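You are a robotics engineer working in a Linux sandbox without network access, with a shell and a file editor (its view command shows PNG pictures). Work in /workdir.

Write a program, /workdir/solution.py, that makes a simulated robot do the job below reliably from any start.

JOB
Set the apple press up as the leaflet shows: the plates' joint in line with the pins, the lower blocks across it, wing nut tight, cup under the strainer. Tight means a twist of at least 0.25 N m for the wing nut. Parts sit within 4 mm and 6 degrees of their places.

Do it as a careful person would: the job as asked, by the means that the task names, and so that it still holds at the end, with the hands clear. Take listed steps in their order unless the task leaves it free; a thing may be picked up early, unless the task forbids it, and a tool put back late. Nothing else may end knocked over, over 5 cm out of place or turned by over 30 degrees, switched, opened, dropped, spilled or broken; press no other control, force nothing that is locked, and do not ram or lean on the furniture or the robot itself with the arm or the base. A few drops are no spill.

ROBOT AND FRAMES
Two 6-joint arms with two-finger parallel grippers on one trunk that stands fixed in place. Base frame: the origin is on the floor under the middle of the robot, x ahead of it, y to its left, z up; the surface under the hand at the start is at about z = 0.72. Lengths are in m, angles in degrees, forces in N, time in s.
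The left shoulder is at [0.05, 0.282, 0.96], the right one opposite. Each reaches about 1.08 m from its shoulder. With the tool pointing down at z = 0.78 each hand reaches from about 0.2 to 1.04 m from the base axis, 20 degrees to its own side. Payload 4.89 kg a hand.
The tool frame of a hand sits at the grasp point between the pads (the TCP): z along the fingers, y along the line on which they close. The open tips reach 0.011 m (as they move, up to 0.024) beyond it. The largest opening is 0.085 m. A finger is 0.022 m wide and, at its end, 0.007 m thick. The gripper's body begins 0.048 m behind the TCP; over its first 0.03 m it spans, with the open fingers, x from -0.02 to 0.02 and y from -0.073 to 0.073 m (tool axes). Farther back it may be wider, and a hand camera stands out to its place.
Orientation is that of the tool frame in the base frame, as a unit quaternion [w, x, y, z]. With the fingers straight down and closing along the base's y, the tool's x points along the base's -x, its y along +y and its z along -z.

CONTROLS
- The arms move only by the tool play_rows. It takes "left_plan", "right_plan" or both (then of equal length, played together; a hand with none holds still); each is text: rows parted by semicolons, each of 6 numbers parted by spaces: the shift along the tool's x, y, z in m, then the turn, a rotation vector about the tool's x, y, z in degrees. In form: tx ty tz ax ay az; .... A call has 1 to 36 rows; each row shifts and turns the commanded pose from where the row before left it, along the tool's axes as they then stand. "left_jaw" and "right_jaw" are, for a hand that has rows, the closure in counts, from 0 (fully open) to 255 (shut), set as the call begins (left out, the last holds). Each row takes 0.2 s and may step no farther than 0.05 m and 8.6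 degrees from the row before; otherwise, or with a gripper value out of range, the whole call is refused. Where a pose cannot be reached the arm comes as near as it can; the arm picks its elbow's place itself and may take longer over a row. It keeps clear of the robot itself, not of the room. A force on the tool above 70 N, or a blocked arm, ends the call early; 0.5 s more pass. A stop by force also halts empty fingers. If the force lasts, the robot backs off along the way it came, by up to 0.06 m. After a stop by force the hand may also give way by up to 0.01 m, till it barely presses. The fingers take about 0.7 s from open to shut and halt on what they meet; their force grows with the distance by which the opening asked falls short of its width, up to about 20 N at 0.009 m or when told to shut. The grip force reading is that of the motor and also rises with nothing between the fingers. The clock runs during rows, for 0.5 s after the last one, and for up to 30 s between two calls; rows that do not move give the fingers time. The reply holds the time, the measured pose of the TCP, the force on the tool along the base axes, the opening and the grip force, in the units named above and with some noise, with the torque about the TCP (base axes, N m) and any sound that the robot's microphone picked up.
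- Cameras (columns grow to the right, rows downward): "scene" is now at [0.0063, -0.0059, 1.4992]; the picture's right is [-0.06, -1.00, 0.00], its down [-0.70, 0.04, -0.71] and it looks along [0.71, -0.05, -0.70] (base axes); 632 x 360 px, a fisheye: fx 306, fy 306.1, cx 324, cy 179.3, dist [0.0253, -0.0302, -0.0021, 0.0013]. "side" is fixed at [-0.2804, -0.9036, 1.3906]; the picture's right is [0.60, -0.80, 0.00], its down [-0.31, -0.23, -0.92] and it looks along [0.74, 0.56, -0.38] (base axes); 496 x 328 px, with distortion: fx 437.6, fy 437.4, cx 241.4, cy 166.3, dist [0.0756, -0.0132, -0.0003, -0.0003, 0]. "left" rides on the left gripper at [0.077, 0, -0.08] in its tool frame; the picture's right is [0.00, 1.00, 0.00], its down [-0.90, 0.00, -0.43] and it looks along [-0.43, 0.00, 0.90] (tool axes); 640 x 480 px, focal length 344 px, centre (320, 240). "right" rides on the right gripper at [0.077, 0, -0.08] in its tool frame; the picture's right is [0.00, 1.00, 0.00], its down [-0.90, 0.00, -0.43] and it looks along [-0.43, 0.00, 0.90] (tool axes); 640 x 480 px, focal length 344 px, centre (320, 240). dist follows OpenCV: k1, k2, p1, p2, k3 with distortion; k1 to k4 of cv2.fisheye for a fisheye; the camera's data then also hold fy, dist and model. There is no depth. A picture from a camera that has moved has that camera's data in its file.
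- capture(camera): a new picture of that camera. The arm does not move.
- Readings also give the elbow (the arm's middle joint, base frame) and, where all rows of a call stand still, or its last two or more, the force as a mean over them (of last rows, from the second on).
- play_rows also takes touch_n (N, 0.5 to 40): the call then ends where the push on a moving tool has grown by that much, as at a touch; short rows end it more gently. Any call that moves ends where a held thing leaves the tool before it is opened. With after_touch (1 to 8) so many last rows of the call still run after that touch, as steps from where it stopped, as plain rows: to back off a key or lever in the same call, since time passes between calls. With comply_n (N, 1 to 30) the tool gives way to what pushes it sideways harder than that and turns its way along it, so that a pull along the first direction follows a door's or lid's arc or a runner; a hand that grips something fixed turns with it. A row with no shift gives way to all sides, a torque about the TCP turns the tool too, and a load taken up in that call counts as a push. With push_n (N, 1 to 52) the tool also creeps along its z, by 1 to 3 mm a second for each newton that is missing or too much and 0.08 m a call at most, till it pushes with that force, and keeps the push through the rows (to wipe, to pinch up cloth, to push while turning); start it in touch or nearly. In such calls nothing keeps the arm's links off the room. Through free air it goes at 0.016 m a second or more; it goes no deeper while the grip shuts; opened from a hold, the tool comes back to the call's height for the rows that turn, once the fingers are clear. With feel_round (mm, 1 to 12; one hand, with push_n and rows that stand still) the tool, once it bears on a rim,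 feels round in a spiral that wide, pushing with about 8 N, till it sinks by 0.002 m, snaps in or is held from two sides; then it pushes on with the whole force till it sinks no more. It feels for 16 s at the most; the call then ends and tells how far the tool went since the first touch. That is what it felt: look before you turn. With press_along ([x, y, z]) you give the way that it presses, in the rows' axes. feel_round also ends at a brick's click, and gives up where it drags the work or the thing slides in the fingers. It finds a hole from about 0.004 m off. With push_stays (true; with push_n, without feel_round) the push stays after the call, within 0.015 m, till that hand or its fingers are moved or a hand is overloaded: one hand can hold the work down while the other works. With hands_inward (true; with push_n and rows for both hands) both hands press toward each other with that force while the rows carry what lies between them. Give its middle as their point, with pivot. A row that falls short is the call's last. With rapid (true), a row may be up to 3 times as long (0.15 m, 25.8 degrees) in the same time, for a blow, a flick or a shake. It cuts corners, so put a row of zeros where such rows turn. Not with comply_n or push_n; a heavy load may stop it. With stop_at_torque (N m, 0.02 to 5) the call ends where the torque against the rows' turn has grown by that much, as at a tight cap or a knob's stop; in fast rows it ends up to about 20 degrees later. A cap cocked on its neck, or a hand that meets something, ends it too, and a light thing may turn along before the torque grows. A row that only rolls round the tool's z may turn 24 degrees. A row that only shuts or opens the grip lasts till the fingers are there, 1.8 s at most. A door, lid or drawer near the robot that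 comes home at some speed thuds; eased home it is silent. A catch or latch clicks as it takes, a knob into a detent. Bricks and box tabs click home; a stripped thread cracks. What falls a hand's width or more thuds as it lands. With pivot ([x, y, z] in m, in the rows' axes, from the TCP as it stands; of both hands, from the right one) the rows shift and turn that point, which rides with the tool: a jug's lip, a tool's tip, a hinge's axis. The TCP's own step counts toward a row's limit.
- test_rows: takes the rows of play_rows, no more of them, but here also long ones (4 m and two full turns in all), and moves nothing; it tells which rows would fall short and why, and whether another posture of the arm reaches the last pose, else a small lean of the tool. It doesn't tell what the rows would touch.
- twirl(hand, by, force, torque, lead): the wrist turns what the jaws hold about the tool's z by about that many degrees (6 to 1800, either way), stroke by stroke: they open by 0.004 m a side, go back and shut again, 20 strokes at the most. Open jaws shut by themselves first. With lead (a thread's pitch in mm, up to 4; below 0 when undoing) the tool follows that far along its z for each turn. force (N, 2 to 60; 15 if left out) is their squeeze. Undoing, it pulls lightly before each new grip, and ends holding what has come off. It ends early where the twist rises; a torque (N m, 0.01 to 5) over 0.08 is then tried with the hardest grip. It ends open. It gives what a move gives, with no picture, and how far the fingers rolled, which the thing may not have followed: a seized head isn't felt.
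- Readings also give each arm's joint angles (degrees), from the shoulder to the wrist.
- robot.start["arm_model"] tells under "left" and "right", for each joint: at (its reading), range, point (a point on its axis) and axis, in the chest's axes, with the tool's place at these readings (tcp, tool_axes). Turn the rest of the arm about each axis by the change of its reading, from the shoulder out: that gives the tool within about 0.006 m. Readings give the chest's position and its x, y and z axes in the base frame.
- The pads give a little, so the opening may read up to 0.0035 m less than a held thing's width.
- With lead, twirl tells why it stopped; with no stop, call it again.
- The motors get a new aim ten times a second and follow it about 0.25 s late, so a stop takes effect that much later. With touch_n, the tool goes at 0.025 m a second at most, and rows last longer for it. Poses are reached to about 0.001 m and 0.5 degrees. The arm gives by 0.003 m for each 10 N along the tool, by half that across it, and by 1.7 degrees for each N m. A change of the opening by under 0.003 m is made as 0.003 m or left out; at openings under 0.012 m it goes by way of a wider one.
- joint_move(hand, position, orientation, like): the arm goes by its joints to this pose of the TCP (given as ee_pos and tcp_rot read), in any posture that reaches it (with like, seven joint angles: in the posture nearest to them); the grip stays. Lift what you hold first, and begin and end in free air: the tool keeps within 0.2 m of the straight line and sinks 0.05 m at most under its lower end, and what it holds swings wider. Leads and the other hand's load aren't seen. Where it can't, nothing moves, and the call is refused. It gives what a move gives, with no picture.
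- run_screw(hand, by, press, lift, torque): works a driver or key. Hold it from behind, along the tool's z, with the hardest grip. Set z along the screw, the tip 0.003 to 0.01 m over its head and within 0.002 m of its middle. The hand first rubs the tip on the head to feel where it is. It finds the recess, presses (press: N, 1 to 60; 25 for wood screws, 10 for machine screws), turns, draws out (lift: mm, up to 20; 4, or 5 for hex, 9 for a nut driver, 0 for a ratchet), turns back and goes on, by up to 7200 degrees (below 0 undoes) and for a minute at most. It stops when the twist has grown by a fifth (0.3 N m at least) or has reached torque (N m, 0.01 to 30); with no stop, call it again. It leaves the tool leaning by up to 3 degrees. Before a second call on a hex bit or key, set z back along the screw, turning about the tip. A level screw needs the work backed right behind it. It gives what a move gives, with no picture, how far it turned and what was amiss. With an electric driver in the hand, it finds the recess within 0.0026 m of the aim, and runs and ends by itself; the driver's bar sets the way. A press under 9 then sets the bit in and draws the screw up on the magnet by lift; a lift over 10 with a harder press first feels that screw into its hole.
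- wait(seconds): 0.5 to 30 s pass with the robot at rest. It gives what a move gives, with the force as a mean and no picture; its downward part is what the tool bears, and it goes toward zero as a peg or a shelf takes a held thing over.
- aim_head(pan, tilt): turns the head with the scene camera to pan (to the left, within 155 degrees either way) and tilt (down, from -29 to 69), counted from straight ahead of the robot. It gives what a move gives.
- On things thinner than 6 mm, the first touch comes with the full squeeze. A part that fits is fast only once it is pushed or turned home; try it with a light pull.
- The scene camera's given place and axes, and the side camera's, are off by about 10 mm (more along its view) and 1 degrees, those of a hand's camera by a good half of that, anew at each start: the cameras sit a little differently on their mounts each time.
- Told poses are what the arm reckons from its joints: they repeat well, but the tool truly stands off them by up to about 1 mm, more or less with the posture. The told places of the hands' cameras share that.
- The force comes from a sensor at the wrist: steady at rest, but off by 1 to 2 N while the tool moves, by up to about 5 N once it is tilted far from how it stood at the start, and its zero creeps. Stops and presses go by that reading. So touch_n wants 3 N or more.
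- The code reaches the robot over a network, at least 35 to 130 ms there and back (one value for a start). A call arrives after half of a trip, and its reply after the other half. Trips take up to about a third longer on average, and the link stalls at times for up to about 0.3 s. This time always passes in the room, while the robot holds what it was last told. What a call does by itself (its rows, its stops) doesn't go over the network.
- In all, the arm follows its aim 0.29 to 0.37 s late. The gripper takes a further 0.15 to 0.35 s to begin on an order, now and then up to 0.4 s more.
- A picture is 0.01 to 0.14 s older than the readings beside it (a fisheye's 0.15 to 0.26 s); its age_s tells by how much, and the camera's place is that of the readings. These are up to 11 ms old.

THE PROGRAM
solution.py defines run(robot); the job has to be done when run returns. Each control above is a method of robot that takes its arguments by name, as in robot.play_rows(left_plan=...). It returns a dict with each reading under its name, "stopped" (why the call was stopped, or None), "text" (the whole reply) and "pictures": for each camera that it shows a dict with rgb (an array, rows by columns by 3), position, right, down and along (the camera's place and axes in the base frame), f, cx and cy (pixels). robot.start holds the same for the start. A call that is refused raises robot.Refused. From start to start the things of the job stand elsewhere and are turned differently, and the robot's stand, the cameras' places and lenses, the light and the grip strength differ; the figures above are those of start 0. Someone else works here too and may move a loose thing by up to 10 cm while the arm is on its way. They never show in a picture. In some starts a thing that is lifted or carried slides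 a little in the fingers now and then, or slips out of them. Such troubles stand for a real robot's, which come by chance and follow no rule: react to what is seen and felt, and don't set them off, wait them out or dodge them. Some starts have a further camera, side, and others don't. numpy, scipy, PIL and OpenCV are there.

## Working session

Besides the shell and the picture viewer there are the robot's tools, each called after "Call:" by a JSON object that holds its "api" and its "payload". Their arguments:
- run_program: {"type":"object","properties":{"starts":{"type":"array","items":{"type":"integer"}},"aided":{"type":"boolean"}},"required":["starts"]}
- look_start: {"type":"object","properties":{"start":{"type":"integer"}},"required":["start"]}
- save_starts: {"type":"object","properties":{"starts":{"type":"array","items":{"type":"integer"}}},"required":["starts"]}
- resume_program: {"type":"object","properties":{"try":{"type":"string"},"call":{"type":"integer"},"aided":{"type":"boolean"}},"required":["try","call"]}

Start 0 reads:
time_s: 0.0
left_ee_pos: [0.5513, 0.2489, 1.1321]
left_tcp_rot: [0.001, -0.001, 1.0, 0.0]
left_force: [0.0, 0.0, 0.0]
left_wrist_torque: [0.0, 0.0, 0.0]
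left_finger_gap: 0.0851
left_grip_force: 0.0
left_joint angles: [4.3, 1.4, 0.0, 90.2, 91.7, 90.0, 4.4]
left_elbow: [0.0699, 0.412, 1.3849]
right_ee_pos: [0.5258, -0.3118, 1.0924]
right_tcp_rot: [0.0, 0.0, 1.0, 0.0]
right_force: [0.0, 0.0, 0.0]
right_wrist_torque: [0.0, 0.0, 0.0]
right_finger_gap: 0.0851
right_grip_force: 0.1
right_joint angles: [-3.2, -4.0, 0.0, 101.3, 97.3, 90.0, -3.1]
right_elbow: [0.0311, -0.4109, 1.3837]
chest position: [-0.0001, -0.0002, 0.9601]
chest axes: [[1.0, 0.0, 0.0], [0.0, 1.0, 0.0], [0.0, 0.0, 1.0]]
head pan, tilt: [-3.6, 44.5]
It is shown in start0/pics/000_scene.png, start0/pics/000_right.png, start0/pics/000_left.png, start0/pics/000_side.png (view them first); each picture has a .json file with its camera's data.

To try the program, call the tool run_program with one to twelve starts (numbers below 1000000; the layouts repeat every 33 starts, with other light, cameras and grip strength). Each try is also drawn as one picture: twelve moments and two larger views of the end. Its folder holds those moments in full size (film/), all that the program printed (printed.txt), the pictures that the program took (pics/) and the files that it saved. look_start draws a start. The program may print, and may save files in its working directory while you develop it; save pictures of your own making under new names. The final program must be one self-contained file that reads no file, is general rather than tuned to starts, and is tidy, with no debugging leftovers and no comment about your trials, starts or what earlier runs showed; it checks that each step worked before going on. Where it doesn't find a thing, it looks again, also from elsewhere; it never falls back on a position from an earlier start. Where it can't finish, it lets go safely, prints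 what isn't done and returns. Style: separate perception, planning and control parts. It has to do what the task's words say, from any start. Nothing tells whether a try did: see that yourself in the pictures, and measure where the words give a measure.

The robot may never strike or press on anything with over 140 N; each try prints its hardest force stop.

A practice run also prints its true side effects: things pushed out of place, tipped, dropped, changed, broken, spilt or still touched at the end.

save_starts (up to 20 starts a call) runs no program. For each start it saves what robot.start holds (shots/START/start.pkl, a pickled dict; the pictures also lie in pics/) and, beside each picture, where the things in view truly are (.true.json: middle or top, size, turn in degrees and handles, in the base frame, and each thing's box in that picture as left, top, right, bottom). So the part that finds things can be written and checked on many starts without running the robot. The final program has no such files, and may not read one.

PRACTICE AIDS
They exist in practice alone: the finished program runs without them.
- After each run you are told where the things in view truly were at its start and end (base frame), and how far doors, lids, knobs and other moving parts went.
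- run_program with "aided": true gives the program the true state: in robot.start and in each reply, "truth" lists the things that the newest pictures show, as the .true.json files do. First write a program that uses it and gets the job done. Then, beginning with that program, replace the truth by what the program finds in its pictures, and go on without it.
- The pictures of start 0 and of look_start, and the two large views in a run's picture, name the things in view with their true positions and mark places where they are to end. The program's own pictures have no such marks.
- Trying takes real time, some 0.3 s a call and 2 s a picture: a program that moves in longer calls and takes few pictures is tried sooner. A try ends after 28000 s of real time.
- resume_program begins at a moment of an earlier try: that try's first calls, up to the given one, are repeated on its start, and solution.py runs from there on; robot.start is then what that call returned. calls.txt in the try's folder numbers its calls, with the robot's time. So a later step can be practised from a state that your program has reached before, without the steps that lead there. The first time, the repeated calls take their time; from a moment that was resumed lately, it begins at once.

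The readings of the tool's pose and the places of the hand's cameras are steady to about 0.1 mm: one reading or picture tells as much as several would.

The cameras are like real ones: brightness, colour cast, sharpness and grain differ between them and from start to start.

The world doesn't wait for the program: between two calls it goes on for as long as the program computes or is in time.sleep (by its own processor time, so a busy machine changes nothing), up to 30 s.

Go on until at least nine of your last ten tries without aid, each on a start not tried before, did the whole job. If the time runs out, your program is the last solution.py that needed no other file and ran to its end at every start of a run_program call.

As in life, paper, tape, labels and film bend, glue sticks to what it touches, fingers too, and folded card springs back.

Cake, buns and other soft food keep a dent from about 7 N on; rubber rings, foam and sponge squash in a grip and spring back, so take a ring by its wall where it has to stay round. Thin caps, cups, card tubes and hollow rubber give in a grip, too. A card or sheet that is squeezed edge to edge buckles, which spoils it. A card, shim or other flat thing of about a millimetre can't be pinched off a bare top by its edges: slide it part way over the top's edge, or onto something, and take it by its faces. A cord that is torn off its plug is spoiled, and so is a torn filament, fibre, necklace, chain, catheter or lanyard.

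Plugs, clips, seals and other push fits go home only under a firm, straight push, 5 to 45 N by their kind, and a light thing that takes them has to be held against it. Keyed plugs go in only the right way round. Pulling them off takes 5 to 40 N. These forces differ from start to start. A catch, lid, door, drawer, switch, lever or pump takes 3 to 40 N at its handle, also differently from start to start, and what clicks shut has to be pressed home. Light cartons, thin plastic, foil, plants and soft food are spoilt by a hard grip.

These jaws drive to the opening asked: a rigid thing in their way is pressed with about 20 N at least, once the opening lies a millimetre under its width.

```bash
cd /workdir; ls -laR . | head -60; for f in start0/pics/*.json; do echo $f; cat $f; echo; done; python3 -V; nproc; free -g
```

```text
.:
total 16
drwxr-xr-x  4 agent agent 4096 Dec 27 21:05 .
drwxr-xr-x 22 root  root  4096 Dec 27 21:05 ..
drwxr-xr-x  2 agent agent 4096 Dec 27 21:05 pics
drwxr-xr-x  3 agent agent 4096 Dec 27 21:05 start0

./pics:
total 8
drwxr-xr-x 2 agent agent 4096 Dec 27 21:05 .
drwxr-xr-x 4 agent agent 4096 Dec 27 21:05 ..

./start0:
total 12
drwxr-xr-x 3 agent agent 4096 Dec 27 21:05 .
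drwxr-xr-x 4 agent agent 4096 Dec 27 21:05 ..
drwxr-xr-x 2 agent agent 4096 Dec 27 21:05 pics

./start0/pics:
total 1472
drwxr-xr-x 2 agent agent   4096 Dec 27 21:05 .
drwxr-xr-x 3 agent agent   4096 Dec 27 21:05 ..
-rw-r--r-- 1 agent agent    195 Jan  1  1970 000_left.json
-rw-r--r-- 1 agent agent 474225 Jan  1  1970 000_left.png
-rw-r--r-- 1 agent agent    196 Jan  1  1970 000_right.json
-rw-r--r-- 1 agent agent 406696 Jan  1  1970 000_right.png
-rw-r--r-- 1 agent agent    275 Jan  1  1970 000_scene.json
-rw-r--r-- 1 agent agent 321900 Jan  1  1970 000_scene.png
-rw-r--r-- 1 agent agent    277 Jan  1  1970 000_side.json
-rw-r--r-- 1 agent agent 272576 Jan  1  1970 000_side.png
start0/pics/000_left.json
{"position": [0.4734, 0.2484, 1.2104], "right": [-0.0011, 1.0, 0.0009], "down": [0.9016, 0.0006, 0.4326], "along": [0.4326, 0.0012, -0.9016], "f": 343.8, "cx": 320.0, "cy": 240.0, "age_s": 0.084}
start0/pics/000_right.json
{"position": [0.4482, -0.3113, 1.1726], "right": [0.0009, 1.0, 0.0012], "down": [0.9023, -0.0013, 0.4311], "along": [0.4311, 0.0007, -0.9023], "f": 343.8, "cx": 320.0, "cy": 240.0, "age_s": 0.108}
start0/pics/000_scene.json
{"position": [0.0063, -0.0059, 1.4992], "right": [-0.0637, -0.998, 0.0], "down": [-0.6996, 0.0446, -0.7132], "along": [0.7117, -0.0454, -0.701], "f": 306.0, "cx": 324.0, "cy": 179.3, "fy": 306.1, "dist": [0.0253, -0.0302, -0.0021, 0.0013], "model": "fisheye", "age_s": 0.197}
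start0/pics/000_side.json
{"position": [-0.2804, -0.9036, 1.3906], "right": [0.604, -0.797, 0.0], "down": [-0.3063, -0.2321, -0.9232], "along": [0.7358, 0.5576, -0.3843], "f": 437.6, "cx": 241.4, "cy": 166.3, "fy": 437.4, "dist": [0.0756, -0.0132, -0.0003, -0.0003, 0], "model": "radial", "age_s": 0.09}
Python 3.13.15
2
               total        used        free      shared  buff/cache   available
Mem:               3           0           3           0           0           3
Swap:              0           0           0
```

View /workdir/start0/pics/000_scene.png

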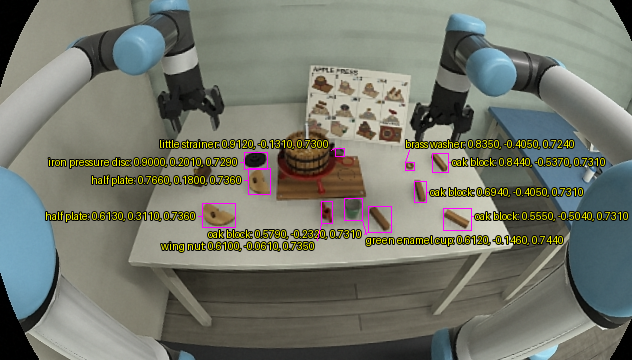

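View /workdir/start0/pics/000_right.png

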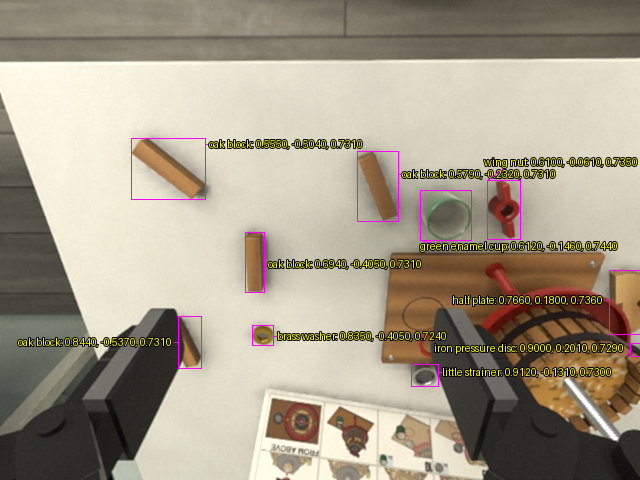

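View /workdir/start0/pics/000_left.png

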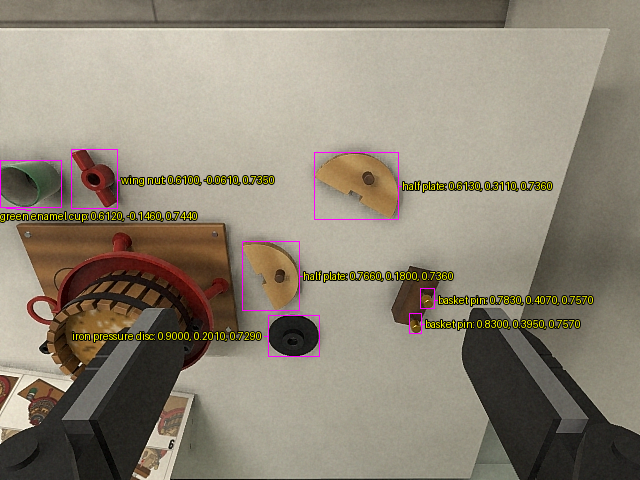

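View /workdir/start0/pics/000_side.png

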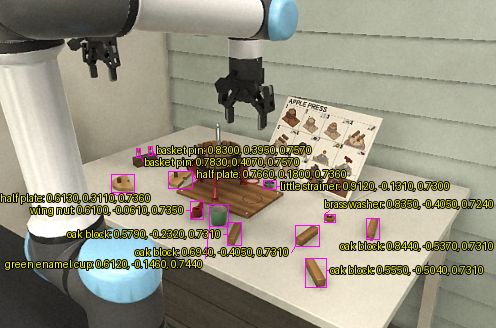

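Call:
{"api": "save_starts", "payload": {"starts": [0,1,2,3,4,5,6,7,8,9,10,11,12,13,14,15,16,17,18,19]}}

```text
shots/0: start.pkl, pics/000_scene.true.json, pics/000_right.true.json, pics/000_left.true.json, pics/000_side.true.json
shots/1: start.pkl, pics/000_scene.true.json, pics/000_right.true.json, pics/000_left.true.json, pics/000_side.true.json
shots/2: start.pkl, pics/000_scene.true.json, pics/000_right.true.json, pics/000_left.true.json, pics/000_side.true.json
shots/3: start.pkl, pics/000_scene.true.json, pics/000_right.true.json, pics/000_left.true.json, pics/000_side.true.json
shots/4: start.pkl, pics/000_scene.true.json, pics/000_right.true.json, pics/000_left.true.json, pics/000_side.true.json
shots/5: start.pkl, pics/000_scene.true.json, pics/000_right.true.json, pics/000_left.true.json, pics/000_side.true.json
shots/6: start.pkl, pics/000_scene.true.json, pics/000_right.true.json, pics/000_left.true.json, pics/000_side.true.json
shots/7: start.pkl, pics/000_scene.true.json, pics/000_right.true.json, pics/000_left.true.json, pics/000_side.true.json
shots/8: start.pkl, pics/000_scene.true.json, pics/000_right.true.json, pics/000_left.true.json, pics/000_side.true.json
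shots/9: start.pkl, pics/000_scene.true.json, pics/000_right.true.json, pics/000_left.true.json, pics/000_side.true.json
shots/10: start.pkl, pics/000_scene.true.json, pics/000_right.true.json, pics/000_left.true.json, pics/000_side.true.json
shots/11: start.pkl, pics/000_scene.true.json, pics/000_right.true.json, pics/000_left.true.json, pics/000_side.true.json
shots/12: start.pkl, pics/000_scene.true.json, pics/000_right.true.json, pics/000_left.true.json, pics/000_side.true.json
shots/13: start.pkl, pics/000_scene.true.json, pics/000_right.true.json, pics/000_left.true.json, pics/000_side.true.json
shots/14: start.pkl, pics/000_scene.true.json, pics/000_right.true.json, pics/000_left.true.json, pics/000_side.true.json
shots/15: start.pkl, pics/000_scene.true.json, pics/000_right.true.json, pics/000_left.true.json, pics/000_side.true.json
shots/16: start.pkl, pics/000_scene.true.json, pics/000_right.true.json, pics/000_left.true.json, pics/000_side.true.json
shots/17: start.pkl, pics/000_scene.true.json, pics/000_right.true.json, pics/000_left.true.json, pics/000_side.true.json
shots/18: start.pkl, pics/000_scene.true.json, pics/000_right.true.json, pics/000_left.true.json, pics/000_side.true.json
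shots/19: start.pkl, pics/000_scene.true.json, pics/000_right.true.json, pics/000_left.true.json, pics/000_side.true.json
```

Call:
{"api": "look_start", "payload": {"start": 1}}

```text
time_s: 0.0
left_ee_pos: [0.5333, 0.2891, 1.0919]
left_tcp_rot: [0.0, 0.0, 1.0, 0.0]
left_force: [0.0, 0.0, 0.0]
left_wrist_torque: [0.0, 0.0, 0.0]
left_finger_gap: 0.0852
left_grip_force: 0.0
left_joint angles: [-0.4, -2.2, 0.0, 99.7, 97.4, 90.0, -0.4]
left_elbow: [0.0441, 0.4129, 1.3852]
right_ee_pos: [0.6809, -0.3505, 1.0807]
right_tcp_rot: [0.001, 0.0, 1.0, -0.002]
right_force: [0.0, 0.0, 0.0]
right_wrist_torque: [0.0, 0.0, 0.0]
right_finger_gap: 0.0852
right_grip_force: 0.1
right_joint angles: [-5.9, 16.5, 0.0, 80.1, 96.7, 90.2, -5.9]
right_elbow: [0.1808, -0.4259, 1.3681]
chest position: [0.0002, -0.0002, 0.9601]
chest axes: [[1.0, -0.0002, 0.0], [0.0002, 1.0, 0.0], [0.0, 0.0, 1.0]]
head pan, tilt: [4.2, 55.4]
pictures: runs/002_start1/pics/000_scene.png, runs/002_start1/pics/000_right.png, runs/002_start1/pics/000_left.png, runs/002_start1/pics/000_side.png
```

```bash
cd /workdir; ls -R shots/0 runs; for f in shots/0/pics/*.true.json; do echo $f; cat $f; echo; done; python3 -c "
import pickle
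d=pickle.load(open('shots/0/start.pkl','rb'))
for k,v in d.items():
    if k=='pictures':
        for c,p in v.items(): print(c,{a:(b if a!='rgb' else b.shape) for a,b in p.items()})
    else: print(k,v)
"; pip list 2>/dev/null
```

```text
runs:
002_start1

runs/002_start1:
pics

runs/002_start1/pics:
000_left.json
000_left.png
000_right.json
000_right.png
000_scene.json
000_scene.png
000_side.json
000_side.png

shots/0:
pics
start.pkl

shots/0/pics:
000_left.json
000_left.png
000_left.true.json
000_right.json
000_right.png
000_right.true.json
000_scene.json
000_scene.png
000_scene.true.json
000_side.json
000_side.png
000_side.true.json
shots/0/pics/000_left.true.json
{"time_s": 0.0, "things": [{"name": "basket pin", "centre": [0.783, 0.407, 0.757], "size": [0.015, 0.015, 0.066], "yaw": -104.0, "tilt": 0, "foot_top_z": [0.724, 0.79], "box": [420, 288, 434, 308]}, {"name": "basket pin", "centre": [0.83, 0.395, 0.757], "size": [0.015, 0.015, 0.066], "yaw": -104.0, "tilt": 0, "foot_top_z": [0.724, 0.79], "box": [409, 313, 421, 333]}, {"name": "half plate", "centre": [0.766, 0.18, 0.736], "size": [0.128, 0.063, 0.032], "yaw": 20.0, "tilt": 0, "foot_top_z": [0.72, 0.752], "box": [242, 241, 299, 310]}, {"name": "half plate", "centre": [0.613, 0.311, 0.736], "size": [0.128, 0.063, 0.032], "yaw": 61.0, "tilt": 0, "foot_top_z": [0.72, 0.752], "box": [314, 152, 398, 219]}, {"name": "oak block", "centre": [0.844, -0.537, 0.731], "size": [0.09, 0.022, 0.022], "yaw": -167.0, "tilt": 0, "foot_top_z": [0.72, 0.742]}, {"name": "oak block", "centre": [0.555, -0.504, 0.731], "size": [0.09, 0.022, 0.022], "yaw": 47.0, "tilt": 0, "foot_top_z": [0.72, 0.742]}, {"name": "oak block", "centre": [0.694, -0.405, 0.731], "size": [0.09, 0.022, 0.022], "yaw": -3.0, "tilt": 0, "foot_top_z": [0.72, 0.742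]}, {"name": "oak block", "centre": [0.579, -0.232, 0.731], "size": [0.09, 0.022, 0.022], "yaw": 24.0, "tilt": 0, "foot_top_z": [0.72, 0.742]}, {"name": "iron pressure disc", "centre": [0.9, 0.201, 0.729], "size": [0.09, 0.09, 0.018], "yaw": 95.0, "tilt": 0, "foot_top_z": [0.72, 0.738], "box": [268, 315, 319, 356]}, {"name": "brass washer", "centre": [0.835, -0.405, 0.724], "size": [0.034, 0.034, 0.009], "yaw": 68.0, "tilt": 0, "foot_top_z": [0.72, 0.729]}, {"name": "little strainer", "centre": [0.912, -0.131, 0.73], "size": [0.043, 0.043, 0.021], "yaw": 156.0, "tilt": 0, "foot_top_z": [0.72, 0.741]}, {"name": "green enamel cup", "centre": [0.612, -0.146, 0.744], "size": [0.056, 0.055, 0.048], "yaw": -67.0, "tilt": 0, "foot_top_z": [0.72, 0.768], "box": [0, 160, 61, 207]}, {"name": "wing nut", "centre": [0.61, -0.061, 0.735], "size": [0.08, 0.032, 0.03], "yaw": 19.0, "tilt": 0, "foot_top_z": [0.72, 0.75], "box": [71, 149, 117, 208]}]}
shots/0/pics/000_right.true.json
{"time_s": 0.0, "things": [{"name": "basket pin", "centre": [0.783, 0.407, 0.757], "size": [0.015, 0.015, 0.066], "yaw": -104.0, "tilt": 0, "foot_top_z": [0.724, 0.79]}, {"name": "basket pin", "centre": [0.83, 0.395, 0.757], "size": [0.015, 0.015, 0.066], "yaw": -104.0, "tilt": 0, "foot_top_z": [0.724, 0.79]}, {"name": "half plate", "centre": [0.766, 0.18, 0.736], "size": [0.128, 0.063, 0.032], "yaw": 20.0, "tilt": 0, "foot_top_z": [0.72, 0.752], "box": [609, 270, 640, 334]}, {"name": "half plate", "centre": [0.613, 0.311, 0.736], "size": [0.128, 0.063, 0.032], "yaw": 61.0, "tilt": 0, "foot_top_z": [0.72, 0.752]}, {"name": "oak block", "centre": [0.844, -0.537, 0.731], "size": [0.09, 0.022, 0.022], "yaw": -167.0, "tilt": 0, "foot_top_z": [0.72, 0.742], "box": [178, 316, 201, 368]}, {"name": "oak block", "centre":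 [0.555, -0.504, 0.731], "size": [0.09, 0.022, 0.022], "yaw": 47.0, "tilt": 0, "foot_top_z": [0.72, 0.742], "box": [131, 138, 205, 199]}, {"name": "oak block", "centre": [0.694, -0.405, 0.731], "size": [0.09, 0.022, 0.022], "yaw": -3.0, "tilt": 0, "foot_top_z": [0.72, 0.742], "box": [245, 232, 264, 292]}, {"name": "oak block", "centre": [0.579, -0.232, 0.731], "size": [0.09, 0.022, 0.022], "yaw": 24.0, "tilt": 0, "foot_top_z": [0.72, 0.742], "box": [357, 151, 398, 221]}, {"name": "iron pressure disc", "centre": [0.9, 0.201, 0.729], "size": [0.09, 0.09, 0.018], "yaw": 95.0, "tilt": 0, "foot_top_z": [0.72, 0.738], "box": [630, 343, 640, 356]}, {"name": "brass washer", "centre": [0.835, -0.405, 0.724], "size": [0.034, 0.034, 0.009], "yaw": 68.0, "tilt": 0, "foot_top_z": [0.72, 0.729], "box": [252, 325, 273, 345]}, {"name": "little strainer", "centre": [0.912, -0.131, 0.73], "size": [0.043, 0.043, 0.021], "yaw": 156.0, "tilt": 0, "foot_top_z": [0.72, 0.741], "box": [411, 364, 438, 386]}, {"name": "green enamel cup", "centre": [0.612, -0.146, 0.744], "size": [0.056, 0.055, 0.048], "yaw": -67.0, "tilt": 0, "foot_top_z": [0.72, 0.768], "box": [420, 190, 471, 240]}, {"name": "wing nut", "centre": [0.61, -0.061, 0.735], "size": [0.08, 0.032, 0.03], "yaw": 19.0, "tilt": 0, "foot_top_z": [0.72, 0.75], "box": [487, 180, 520, 239]}]}
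shots/0/pics/000_scene.true.json
{"time_s": 0.0, "things": [{"name": "basket pin", "centre": [0.783, 0.407, 0.757], "size": [0.015, 0.015, 0.066], "yaw": -104.0, "tilt": 0, "foot_top_z": [0.724, 0.79]}, {"name": "basket pin", "centre": [0.83, 0.395, 0.757], "size": [0.015, 0.015, 0.066], "yaw": -104.0, "tilt": 0, "foot_top_z": [0.724, 0.79]}, {"name": "half plate", "centre": [0.766, 0.18, 0.736], "size": [0.128, 0.063, 0.032], "yaw": 20.0, "tilt": 0, "foot_top_z": [0.72, 0.752], "box": [248, 168, 270, 194]}, {"name": "half plate", "centre": [0.613, 0.311, 0.736], "size": [0.128, 0.063, 0.032], "yaw": 61.0, "tilt": 0, "foot_top_z": [0.72, 0.752], "box": [202, 203, 235, 227]}, {"name": "oak block", "centre": [0.844, -0.537, 0.731], "size": [0.09, 0.022, 0.022], "yaw": -167.0, "tilt": 0, "foot_top_z": [0.72, 0.742], "box": [432, 153, 448, 172]}, {"name": "oak block", "centre": [0.555, -0.504, 0.731], "size": [0.09, 0.022, 0.022], "yaw": 47.0, "tilt": 0, "foot_top_z": [0.72, 0.742], "box": [443, 208, 471, 230]}, {"name": "oak block", "centre": [0.694, -0.405, 0.731], "size": [0.09, 0.022, 0.022], "yaw": -3.0, "tilt": 0, "foot_top_z": [0.72, 0.742], "box": [414, 181, 426, 202]}, {"name": "oak block", "centre": [0.579, -0.232, 0.731], "size": [0.09, 0.022, 0.022], "yaw": 24.0, "tilt": 0, "foot_top_z": [0.72, 0.742], "box": [368, 206, 391, 232]}, {"name": "iron pressure disc", "centre": [0.9, 0.201, 0.729], "size": [0.09, 0.09, 0.018], "yaw": 95.0, "tilt": 0, "foot_top_z": [0.72, 0.738], "box": [244, 152, 267, 169]}, {"name": "brass washer", "centre": [0.835, -0.405, 0.724], "size": [0.034, 0.034, 0.009], "yaw": 68.0, "tilt": 0, "foot_top_z": [0.72, 0.729], "box": [405, 162, 414, 170]}, {"name": "little strainer", "centre": [0.912, -0.131, 0.73], "size": [0.043, 0.043, 0.021],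 "yaw": 156.0, "tilt": 0, "foot_top_z": [0.72, 0.741], "box": [335, 148, 344, 156]}, {"name": "green enamel cup", "centre": [0.612, -0.146, 0.744], "size": [0.056, 0.055, 0.048], "yaw": -67.0, "tilt": 0, "foot_top_z": [0.72, 0.768], "box": [344, 198, 362, 220]}, {"name": "wing nut", "centre": [0.61, -0.061, 0.735], "size": [0.08, 0.032, 0.03], "yaw": 19.0, "tilt": 0, "foot_top_z": [0.72, 0.75], "box": [321, 201, 332, 223]}]}
shots/0/pics/000_side.true.json
{"time_s": 0.0, "things": [{"name": "basket pin", "centre": [0.783, 0.407, 0.757], "size": [0.015, 0.015, 0.066], "yaw": -104.0, "tilt": 0, "foot_top_z": [0.724, 0.79], "box": [136, 148, 140, 157]}, {"name": "basket pin", "centre": [0.83, 0.395, 0.757], "size": [0.015, 0.015, 0.066], "yaw": -104.0, "tilt": 0, "foot_top_z": [0.724, 0.79], "box": [148, 146, 152, 155]}, {"name": "half plate", "centre": [0.766, 0.18, 0.736], "size": [0.128, 0.063, 0.032], "yaw": 20.0, "tilt": 0, "foot_top_z": [0.72, 0.752], "box": [168, 171, 192, 188]}, {"name": "half plate", "centre": [0.613, 0.311, 0.736], "size": [0.128, 0.063, 0.032], "yaw": 61.0, "tilt": 0, "foot_top_z": [0.72, 0.752], "box": [111, 174, 134, 192]}, {"name": "oak block", "centre": [0.844, -0.537, 0.731], "size": [0.09, 0.022, 0.022], "yaw": -167.0, "tilt": 0, "foot_top_z": [0.72, 0.742], "box": [366, 218, 379, 239]}, {"name": "oak block", "centre": [0.555, -0.504, 0.731], "size": [0.09, 0.022, 0.022], "yaw": 47.0, "tilt": 0, "foot_top_z": [0.72, 0.742], "box": [305, 258, 326, 287]}, {"name": "oak block", "centre": [0.694, -0.405, 0.731], "size": [0.09, 0.022, 0.022], "yaw": -3.0, "tilt": 0, "foot_top_z": [0.72, 0.742], "box": [295, 225, 319, 246]}, {"name": "oak block", "centre": [0.579, -0.232, 0.731], "size": [0.09, 0.022, 0.022], "yaw": 24.0, "tilt": 0, "foot_top_z":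 [0.72, 0.742], "box": [227, 222, 241, 245]}, {"name": "iron pressure disc", "centre": [0.9, 0.201, 0.729], "size": [0.09, 0.09, 0.018], "yaw": 95.0, "tilt": 0, "foot_top_z": [0.72, 0.738]}, {"name": "brass washer", "centre": [0.835, -0.405, 0.724], "size": [0.034, 0.034, 0.009], "yaw": 68.0, "tilt": 0, "foot_top_z": [0.72, 0.729], "box": [324, 214, 335, 222]}, {"name": "little strainer", "centre": [0.912, -0.131, 0.73], "size": [0.043, 0.043, 0.021], "yaw": 156.0, "tilt": 0, "foot_top_z": [0.72, 0.741], "box": [263, 180, 276, 189]}, {"name": "green enamel cup", "centre": [0.612, -0.146, 0.744], "size": [0.056, 0.055, 0.048], "yaw": -67.0, "tilt": 0, "foot_top_z": [0.72, 0.768], "box": [209, 204, 228, 226]}, {"name": "wing nut", "centre": [0.61, -0.061, 0.735], "size": [0.08, 0.032, 0.03], "yaw": 19.0, "tilt": 0, "foot_top_z": [0.72, 0.75], "box": [190, 201, 203, 219]}]}
stopped None
text time_s: 0.0
left_ee_pos: [0.5513, 0.2489, 1.1321]
left_tcp_rot: [0.001, -0.001, 1.0, 0.0]
left_force: [0.0, 0.0, 0.0]
left_wrist_torque: [0.0, 0.0, 0.0]
left_finger_gap: 0.0851
left_grip_force: 0.0
left_joint angles: [4.3, 1.4, 0.0, 90.2, 91.7, 90.0, 4.4]
left_elbow: [0.0699, 0.412, 1.3849]
right_ee_pos: [0.5258, -0.3118, 1.0924]
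right_tcp_rot: [0.0, 0.0, 1.0, 0.0]
right_force: [0.0, 0.0, 0.0]
right_wrist_torque: [0.0, 0.0, 0.0]
right_finger_gap: 0.0851
right_grip_force: 0.1
right_joint angles: [-3.2, -4.0, 0.0, 101.3, 97.3, 90.0, -3.1]
right_elbow: [0.0311, -0.4109, 1.3837]
chest position: [-0.0001, -0.0002, 0.9601]
chest axes: [[1.0, 0.0, 0.0], [0.0, 1.0, 0.0], [0.0, 0.0, 1.0]]
head pan, tilt: [-3.6, 44.5]
time_s 0.0
left_ee_pos [0.5513, 0.2489, 1.1321]
left_tcp_rot [0.001, -0.001, 1.0, 0.0]
left_force [0.0, 0.0, 0.0]
left_wrist_torque [0.0, 0.0, 0.0]
left_finger_gap 0.0851
left_grip_force 0.0
left_joint angles [4.3, 1.4, 0.0, 90.2, 91.7, 90.0, 4.4]
left_elbow [0.0699, 0.412, 1.3849]
right_ee_pos [0.5258, -0.3118, 1.0924]
right_tcp_rot [0.0, 0.0, 1.0, 0.0]
right_force [0.0, 0.0, 0.0]
right_wrist_torque [0.0, 0.0, 0.0]
right_finger_gap 0.0851
right_grip_force 0.1
right_joint angles [-3.2, -4.0, 0.0, 101.3, 97.3, 90.0, -3.1]
right_elbow [0.0311, -0.4109, 1.3837]
chest position [-0.0001, -0.0002, 0.9601]
chest axes [[1.0, 0.0, 0.0], [0.0, 1.0, 0.0], [0.0, 0.0, 1.0]]
head pan, tilt [-3.6, 44.5]
scene {'position': array([ 0.0063, -0.0059,  1.4992]), 'right': array([-0.0637, -0.998 ,  0.    ]), 'down': array([-0.6996,  0.0446, -0.7132]), 'along': array([ 0.7117, -0.0454, -0.701 ]), 'f': 306.0, 'cx': 324.0, 'cy': 179.3, 'fy': 306.1, 'dist': array([ 0.0253, -0.0302, -0.0021,  0.0013]), 'model': 'fisheye', 'age_s': 0.197, 'rgb': (360, 632, 3)}
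right {'position': array([ 0.4482, -0.3113,  1.1726]), 'right': array([9.0e-04, 1.0e+00, 1.2e-03]), 'down': array([ 0.9023, -0.0013,  0.4311]), 'along': array([ 4.311e-01,  7.000e-04, -9.023e-01]), 'f': 343.8, 'cx': 320.0, 'cy': 240.0, 'age_s': 0.108, 'rgb': (480, 640, 3)}
left {'position': array([0.4734, 0.2484, 1.2104]), 'right': array([-1.1e-03,  1.0e+00,  9.0e-04]), 'down': array([9.016e-01, 6.000e-04, 4.326e-01]), 'along': array([ 0.4326,  0.0012, -0.9016]), 'f': 343.8, 'cx': 320.0, 'cy': 240.0, 'age_s': 0.084, 'rgb': (480, 640, 3)}
side {'position': array([-0.2804, -0.9036,  1.3906]), 'right': array([ 0.604, -0.797,  0.   ]), 'down': array([-0.3063, -0.2321, -0.9232]), 'along': array([ 0.7358,  0.5576, -0.3843]), 'f': 437.6, 'cx': 241.4, 'cy': 166.3, 'fy': 437.4, 'dist': array([ 0.0756, -0.0132, -0.0003, -0.0003,  0.    ]), 'model': 'radial', 'age_s': 0.09, 'rgb': (328, 496, 3)}
arm_model {'left': {'at': [4.27, 1.41, 0.0, 90.18, 91.67, 89.98, 4.35], 'range': [[-170.0, 170.0], [-95.0, 112.0], [0.0, 0.0], [2.0, 164.0], [-66.0, 273.0], [-170.0, 170.0], [-175.0, 175.0]], 'point': [[0.06, 0.42, 0.0], [0.0497, 0.2824, 0.0], [0.0497, 0.2824, 0.0], [0.0699, 0.4122, 0.4249], [0.4607, 0.3831, 0.414], [0.4512, 0.2564, 0.414], [0.5511, 0.2489, 0.3141]], 'axis': [[0.0, 0.0, -1.0], [0.0745, 0.9972, 0.0], [0.0, 0.0, 0.0], [0.0745, 0.9972, 0.0], [-0.0745, -0.9972, 0.0], [0.9972, -0.0745, 0.0012], [-0.0012, 0.0005, 1.0]], 'slides': [False, False, False, False, False, False, False], 'tcp': [0.5512, 0.2488, 0.172], 'tool_axes': [[-1.0, -0.0014, -0.0012], [-0.0014, 1.0, -0.0005], [0.0012, -0.0005, -1.0]]}, 'right': {'at': [-3.16, -4.01, 0.0, 101.28, 97.26, 90.0, -3.15], 'range': [[-170.0, 170.0], [-95.0, 112.0], [0.0, 0.0], [2.0, 164.0], [-66.0, 273.0], [-170.0, 170.0], [-175.0, 175.0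]], 'point': [[0.06, -0.42, 0.0], [0.0676, -0.2822, 0.0], [0.0676, -0.2822, 0.0], [0.0307, -0.4114, 0.424], [0.419, -0.4328, 0.3743], [0.426, -0.306, 0.3743], [0.5258, -0.3115, 0.2743]], 'axis': [[0.0, 0.0, 1.0], [0.0552, 0.9985, 0.0], [0.0, 0.0, 0.0], [0.0552, 0.9985, 0.0], [-0.0552, -0.9985, 0.0], [-0.9985, 0.0552, 0.0002], [-0.0002, -0.0001, -1.0]], 'slides': [False, False, False, False, False, False, False], 'tcp': [0.5258, -0.3116, 0.1323], 'tool_axes': [[-1.0, 0.0003, 0.0002], [0.0003, 1.0, -0.0001], [-0.0002, -0.0001, -1.0]]}}
```

View /workdir/runs/002_start1/pics/000_scene.png

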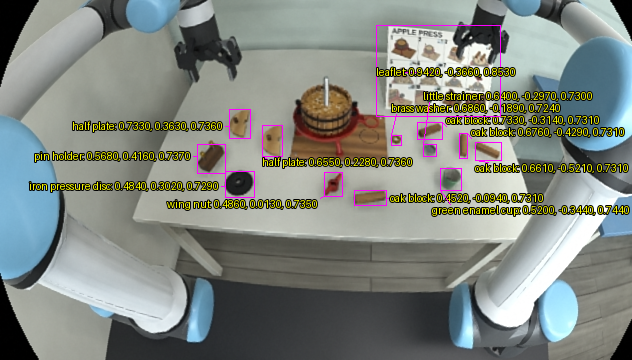

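Call:
{"api": "save_starts", "payload": {"starts": [20,21,22,23,24,25,26,27,28,29,30,31,32]}}

```text
shots/20: start.pkl, pics/000_scene.true.json, pics/000_right.true.json, pics/000_left.true.json, pics/000_side.true.json
shots/21: start.pkl, pics/000_scene.true.json, pics/000_right.true.json, pics/000_left.true.json, pics/000_side.true.json
shots/22: start.pkl, pics/000_scene.true.json, pics/000_right.true.json, pics/000_left.true.json, pics/000_side.true.json
shots/23: start.pkl, pics/000_scene.true.json, pics/000_right.true.json, pics/000_left.true.json, pics/000_side.true.json
shots/24: start.pkl, pics/000_scene.true.json, pics/000_right.true.json, pics/000_left.true.json, pics/000_side.true.json
shots/25: start.pkl, pics/000_scene.true.json, pics/000_right.true.json, pics/000_left.true.json, pics/000_side.true.json
shots/26: start.pkl, pics/000_scene.true.json, pics/000_right.true.json, pics/000_left.true.json, pics/000_side.true.json
shots/27: start.pkl, pics/000_scene.true.json, pics/000_right.true.json, pics/000_left.true.json, pics/000_side.true.json
shots/28: start.pkl, pics/000_scene.true.json, pics/000_right.true.json, pics/000_left.true.json, pics/000_side.true.json
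shots/29: start.pkl, pics/000_scene.true.json, pics/000_right.true.json, pics/000_left.true.json, pics/000_side.true.json
shots/30: start.pkl, pics/000_scene.true.json, pics/000_right.true.json, pics/000_left.true.json, pics/000_side.true.json
shots/31: start.pkl, pics/000_scene.true.json, pics/000_right.true.json, pics/000_left.true.json, pics/000_side.true.json
shots/32: start.pkl, pics/000_scene.true.json, pics/000_right.true.json, pics/000_left.true.json, pics/000_side.true.json
```

```bash
cd /workdir; mkdir -p tmp; cat > tmp/mont.py <<'E'
import pickle,numpy as np,cv2,json,glob
for part,rng in enumerate([range(0,12),range(12,24),range(24,33)]):
    ims=[]
    for s in rng:
        d=pickle.load(open(f'shots/{s}/start.pkl','rb'))
        im=d['pictures']['scene']['rgb'][:,:,::-1].copy()
        im=im[20:300,100:540]
        im=cv2.resize(im,(660,420),interpolation=cv2.INTER_CUBIC)
        cv2.putText(im,str(s),(5,25),0,1,(0,255,255),2)
        ims.append(im)
    while len(ims)%3: ims.append(ims[0]*0)
    cv2.imwrite(f'tmp/m{part}.png',np.vstack([np.hstack(ims[i:i+3]) for i in range(0,len(ims),3)]))
for s in range(33):
    d=pickle.load(open(f'shots/{s}/start.pkl','rb'))
    print(s,list(d['pictures']),d['pictures']['scene']['rgb'].shape,d['pictures']['left']['f'],d['left_ee_pos'],d['right_ee_pos'],d['head pan, tilt'],d['chest position'])
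E
python3 tmp/mont.py; python3 -c "
import cv2,scipy,numpy;print(cv2.__version__,scipy.__version__,numpy.__version__)"; python3 -c "import matplotlib" ; python3 -c "import mujoco"; which gcc
```

```text
0 ['scene', 'right', 'left', 'side'] (360, 632, 3) 343.8 [0.5513, 0.2489, 1.1321] [0.5258, -0.3118, 1.0924] [-3.6, 44.5] [-0.0001, -0.0002, 0.9601]
1 ['scene', 'right', 'left', 'side'] (360, 632, 3) 343.8 [0.5333, 0.2891, 1.0919] [0.6809, -0.3505, 1.0807] [4.2, 55.4] [0.0002, -0.0002, 0.9601]
2 ['scene', 'right', 'left', 'side'] (360, 632, 3) 343.8 [0.551, 0.1027, 1.1212] [0.4952, -0.262, 1.1224] [3.7, 51.9] [-0.0, -0.0, 0.9599]
3 ['scene', 'right', 'left', 'side'] (360, 632, 3) 343.8 [0.5396, 0.1507, 1.1229] [0.5639, -0.3515, 1.1785] [4.2, 50.7] [-0.0001, -0.0, 0.9599]
4 ['scene', 'right', 'left', 'side'] (360, 632, 3) 343.8 [0.5506, 0.1048, 1.116] [0.6183, -0.3832, 1.1254] [-13.4, 49.3] [-0.0001, -0.0, 0.96]
5 ['scene', 'right', 'left', 'side'] (360, 632, 3) 343.8 [0.5413, 0.146, 1.1177] [0.5547, -0.3518, 1.1124] [-1.3, 41.7] [0.0, -0.0, 0.9601]
6 ['scene', 'right', 'left', 'side'] (360, 632, 3) 343.8 [0.4994, 0.255, 1.1766] [0.611, -0.2269, 1.076] [4.5, 48.9] [0.0, -0.0001, 0.96]
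7 ['scene', 'right', 'left', 'side'] (360, 632, 3) 343.8 [0.5238, 0.2, 1.134] [0.6298, -0.3476, 1.0814] [-11.8, 51.8] [0.0, 0.0002, 0.9599]
8 ['scene', 'right', 'left', 'side'] (360, 632, 3) 343.8 [0.5493, 0.1127, 1.0931] [0.6289, -0.3056, 1.0925] [-8.2, 46.3] [-0.0002, -0.0001, 0.9599]
9 ['scene', 'right', 'left', 'side'] (360, 632, 3) 343.8 [0.5532, 0.3263, 1.1618] [0.4651, -0.0949, 1.1796] [1.3, 44.5] [0.0001, 0.0001, 0.9602]
10 ['scene', 'right', 'left', 'side'] (360, 632, 3) 343.8 [0.5331, 0.1733, 1.0858] [0.6151, -0.3719, 1.1306] [-5.0, 44.3] [0.0003, -0.0001, 0.96]
11 ['scene', 'right', 'left', 'side'] (360, 632, 3) 343.8 [0.3867, 0.0324, 1.1838] [0.4466, -0.3388, 1.1765] [-7.9, 46.3] [0.0, -0.0, 0.96]
12 ['scene', 'right', 'left', 'side'] (360, 632, 3) 343.8 [0.602, 0.1416, 1.0841] [0.5276, -0.2795, 1.1724] [-9.6, 48.0] [-0.0, 0.0, 0.9601]
13 ['scene', 'right', 'left', 'side'] (360, 632, 3) 343.8 [0.5397, 0.3149, 1.1384] [0.4644, -0.0973, 1.1573] [5.4, 49.7] [0.0, 0.0001, 0.9597]
14 ['scene', 'right', 'left', 'side'] (360, 632, 3) 343.8 [0.5507, 0.1071, 1.1254] [0.5822, -0.4275, 1.1656] [5.5, 46.6] [-0.0001, 0.0, 0.9601]
15 ['scene', 'right', 'left', 'side'] (360, 632, 3) 343.8 [0.4689, 0.0729, 1.1471] [0.4863, -0.3745, 1.1151] [-14.0, 42.9] [0.0, 0.0, 0.9601]
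16 ['scene', 'right', 'left', 'side'] (360, 632, 3) 343.8 [0.5804, 0.3087, 1.111] [0.6194, -0.3118, 1.0757] [-11.5, 54.6] [-0.0001, 0.0, 0.9601]
17 ['scene', 'right', 'left', 'side'] (360, 632, 3) 343.8 [0.5184, 0.2134, 1.0946] [0.5283, -0.187, 1.1785] [-2.5, 45.4] [-0.0001, -0.0001, 0.9601]
18 ['scene', 'right', 'left', 'side'] (360, 632, 3) 343.8 [0.4722, 0.0474, 1.1647] [0.4835, -0.2837, 1.1814] [-5.9, 43.6] [0.0, 0.0, 0.9599]
19 ['scene', 'right', 'left', 'side'] (360, 632, 3) 343.8 [0.5339, 0.1721, 1.1608] [0.5797, -0.3981, 1.1055] [-7.1, 46.0] [-0.0, 0.0, 0.9601]
20 ['scene', 'right', 'left', 'side'] (360, 632, 3) 343.8 [0.4347, 0.4417, 1.135] [0.4741, 0.0118, 1.1285] [-4.7, 54.2] [-0.0001, 0.0002, 0.9601]
21 ['scene', 'right', 'left', 'side'] (360, 632, 3) 343.8 [0.5675, 0.3343, 1.1499] [0.526, -0.1913, 1.0743] [4.0, 48.6] [0.0001, -0.0002, 0.96]
22 ['scene', 'right', 'left', 'side'] (360, 632, 3) 343.8 [0.4429, 0.4775, 1.099] [0.3821, 0.0662, 1.1656] [50.1, 46.9] [-0.0001, 0.0002, 0.9601]
23 ['scene', 'right', 'left', 'side'] (360, 632, 3) 343.8 [0.61, 0.1766, 1.1142] [0.6173, -0.379, 1.1142] [-23.4, 50.2] [-0.0001, -0.0, 0.9599]
24 ['scene', 'right', 'left', 'side'] (360, 632, 3) 343.8 [0.5854, 0.2603, 1.1133] [0.5028, -0.2478, 1.1834] [15.4, 30.6] [0.0001, -0.0, 0.96]
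25 ['scene', 'right', 'left', 'side'] (360, 632, 3) 343.8 [0.5326, 0.1742, 1.1587] [0.4721, -0.3023, 1.183] [-12.9, 51.6] [-0.0001, -0.0002, 0.9599]
26 ['scene', 'right', 'left', 'side'] (360, 632, 3) 343.8 [0.5141, 0.2242, 1.0845] [0.6018, -0.238, 1.1178] [-2.3, 45.0] [-0.0001, -0.0001, 0.9601]
27 ['scene', 'right', 'left', 'side'] (360, 632, 3) 343.8 [0.4674, 0.0757, 1.1361] [0.6058, -0.3196, 1.1105] [-6.2, 43.5] [-0.0, 0.0, 0.9599]
28 ['scene', 'right', 'left', 'side'] (360, 632, 3) 343.8 [0.5682, 0.1768, 1.1476] [0.5781, -0.3545, 1.1664] [-14.1, 47.0] [0.0001, -0.0, 0.9599]
29 ['scene', 'right', 'left', 'side'] (360, 632, 3) 343.8 [0.5486, 0.1154, 1.0907] [0.6581, -0.4596, 1.0984] [-3.9, 42.6] [0.0, -0.0, 0.9599]
30 ['scene', 'right', 'left', 'side'] (360, 632, 3) 343.8 [0.529, 0.1871, 1.1476] [0.5273, -0.1888, 1.1219] [-10.5, 48.9] [0.0, 0.0001, 0.96]
31 ['scene', 'right', 'left', 'side'] (360, 632, 3) 343.8 [0.5394, 0.1549, 1.0949] [0.4989, -0.2561, 1.149] [-4.3, 46.4] [0.0001, 0.0, 0.9598]
32 ['scene', 'right', 'left', 'side'] (360, 632, 3) 343.8 [0.5259, 0.1943, 1.1337] [0.6536, -0.3571, 1.0856] [-2.6, 42.5] [0.0001, -0.0001, 0.96]
4.12.0 1.16.1 2.3.5Traceback (most recent call last):
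  File "<string>", line 1, in <module>
    import matplotlib
ModuleNotFoundError: No module named 'matplotlib'
which: no gcc in (/usr/local/sbin:/usr/local/bin:/usr/sbin:/usr/bin:/sbin:/bin)
```

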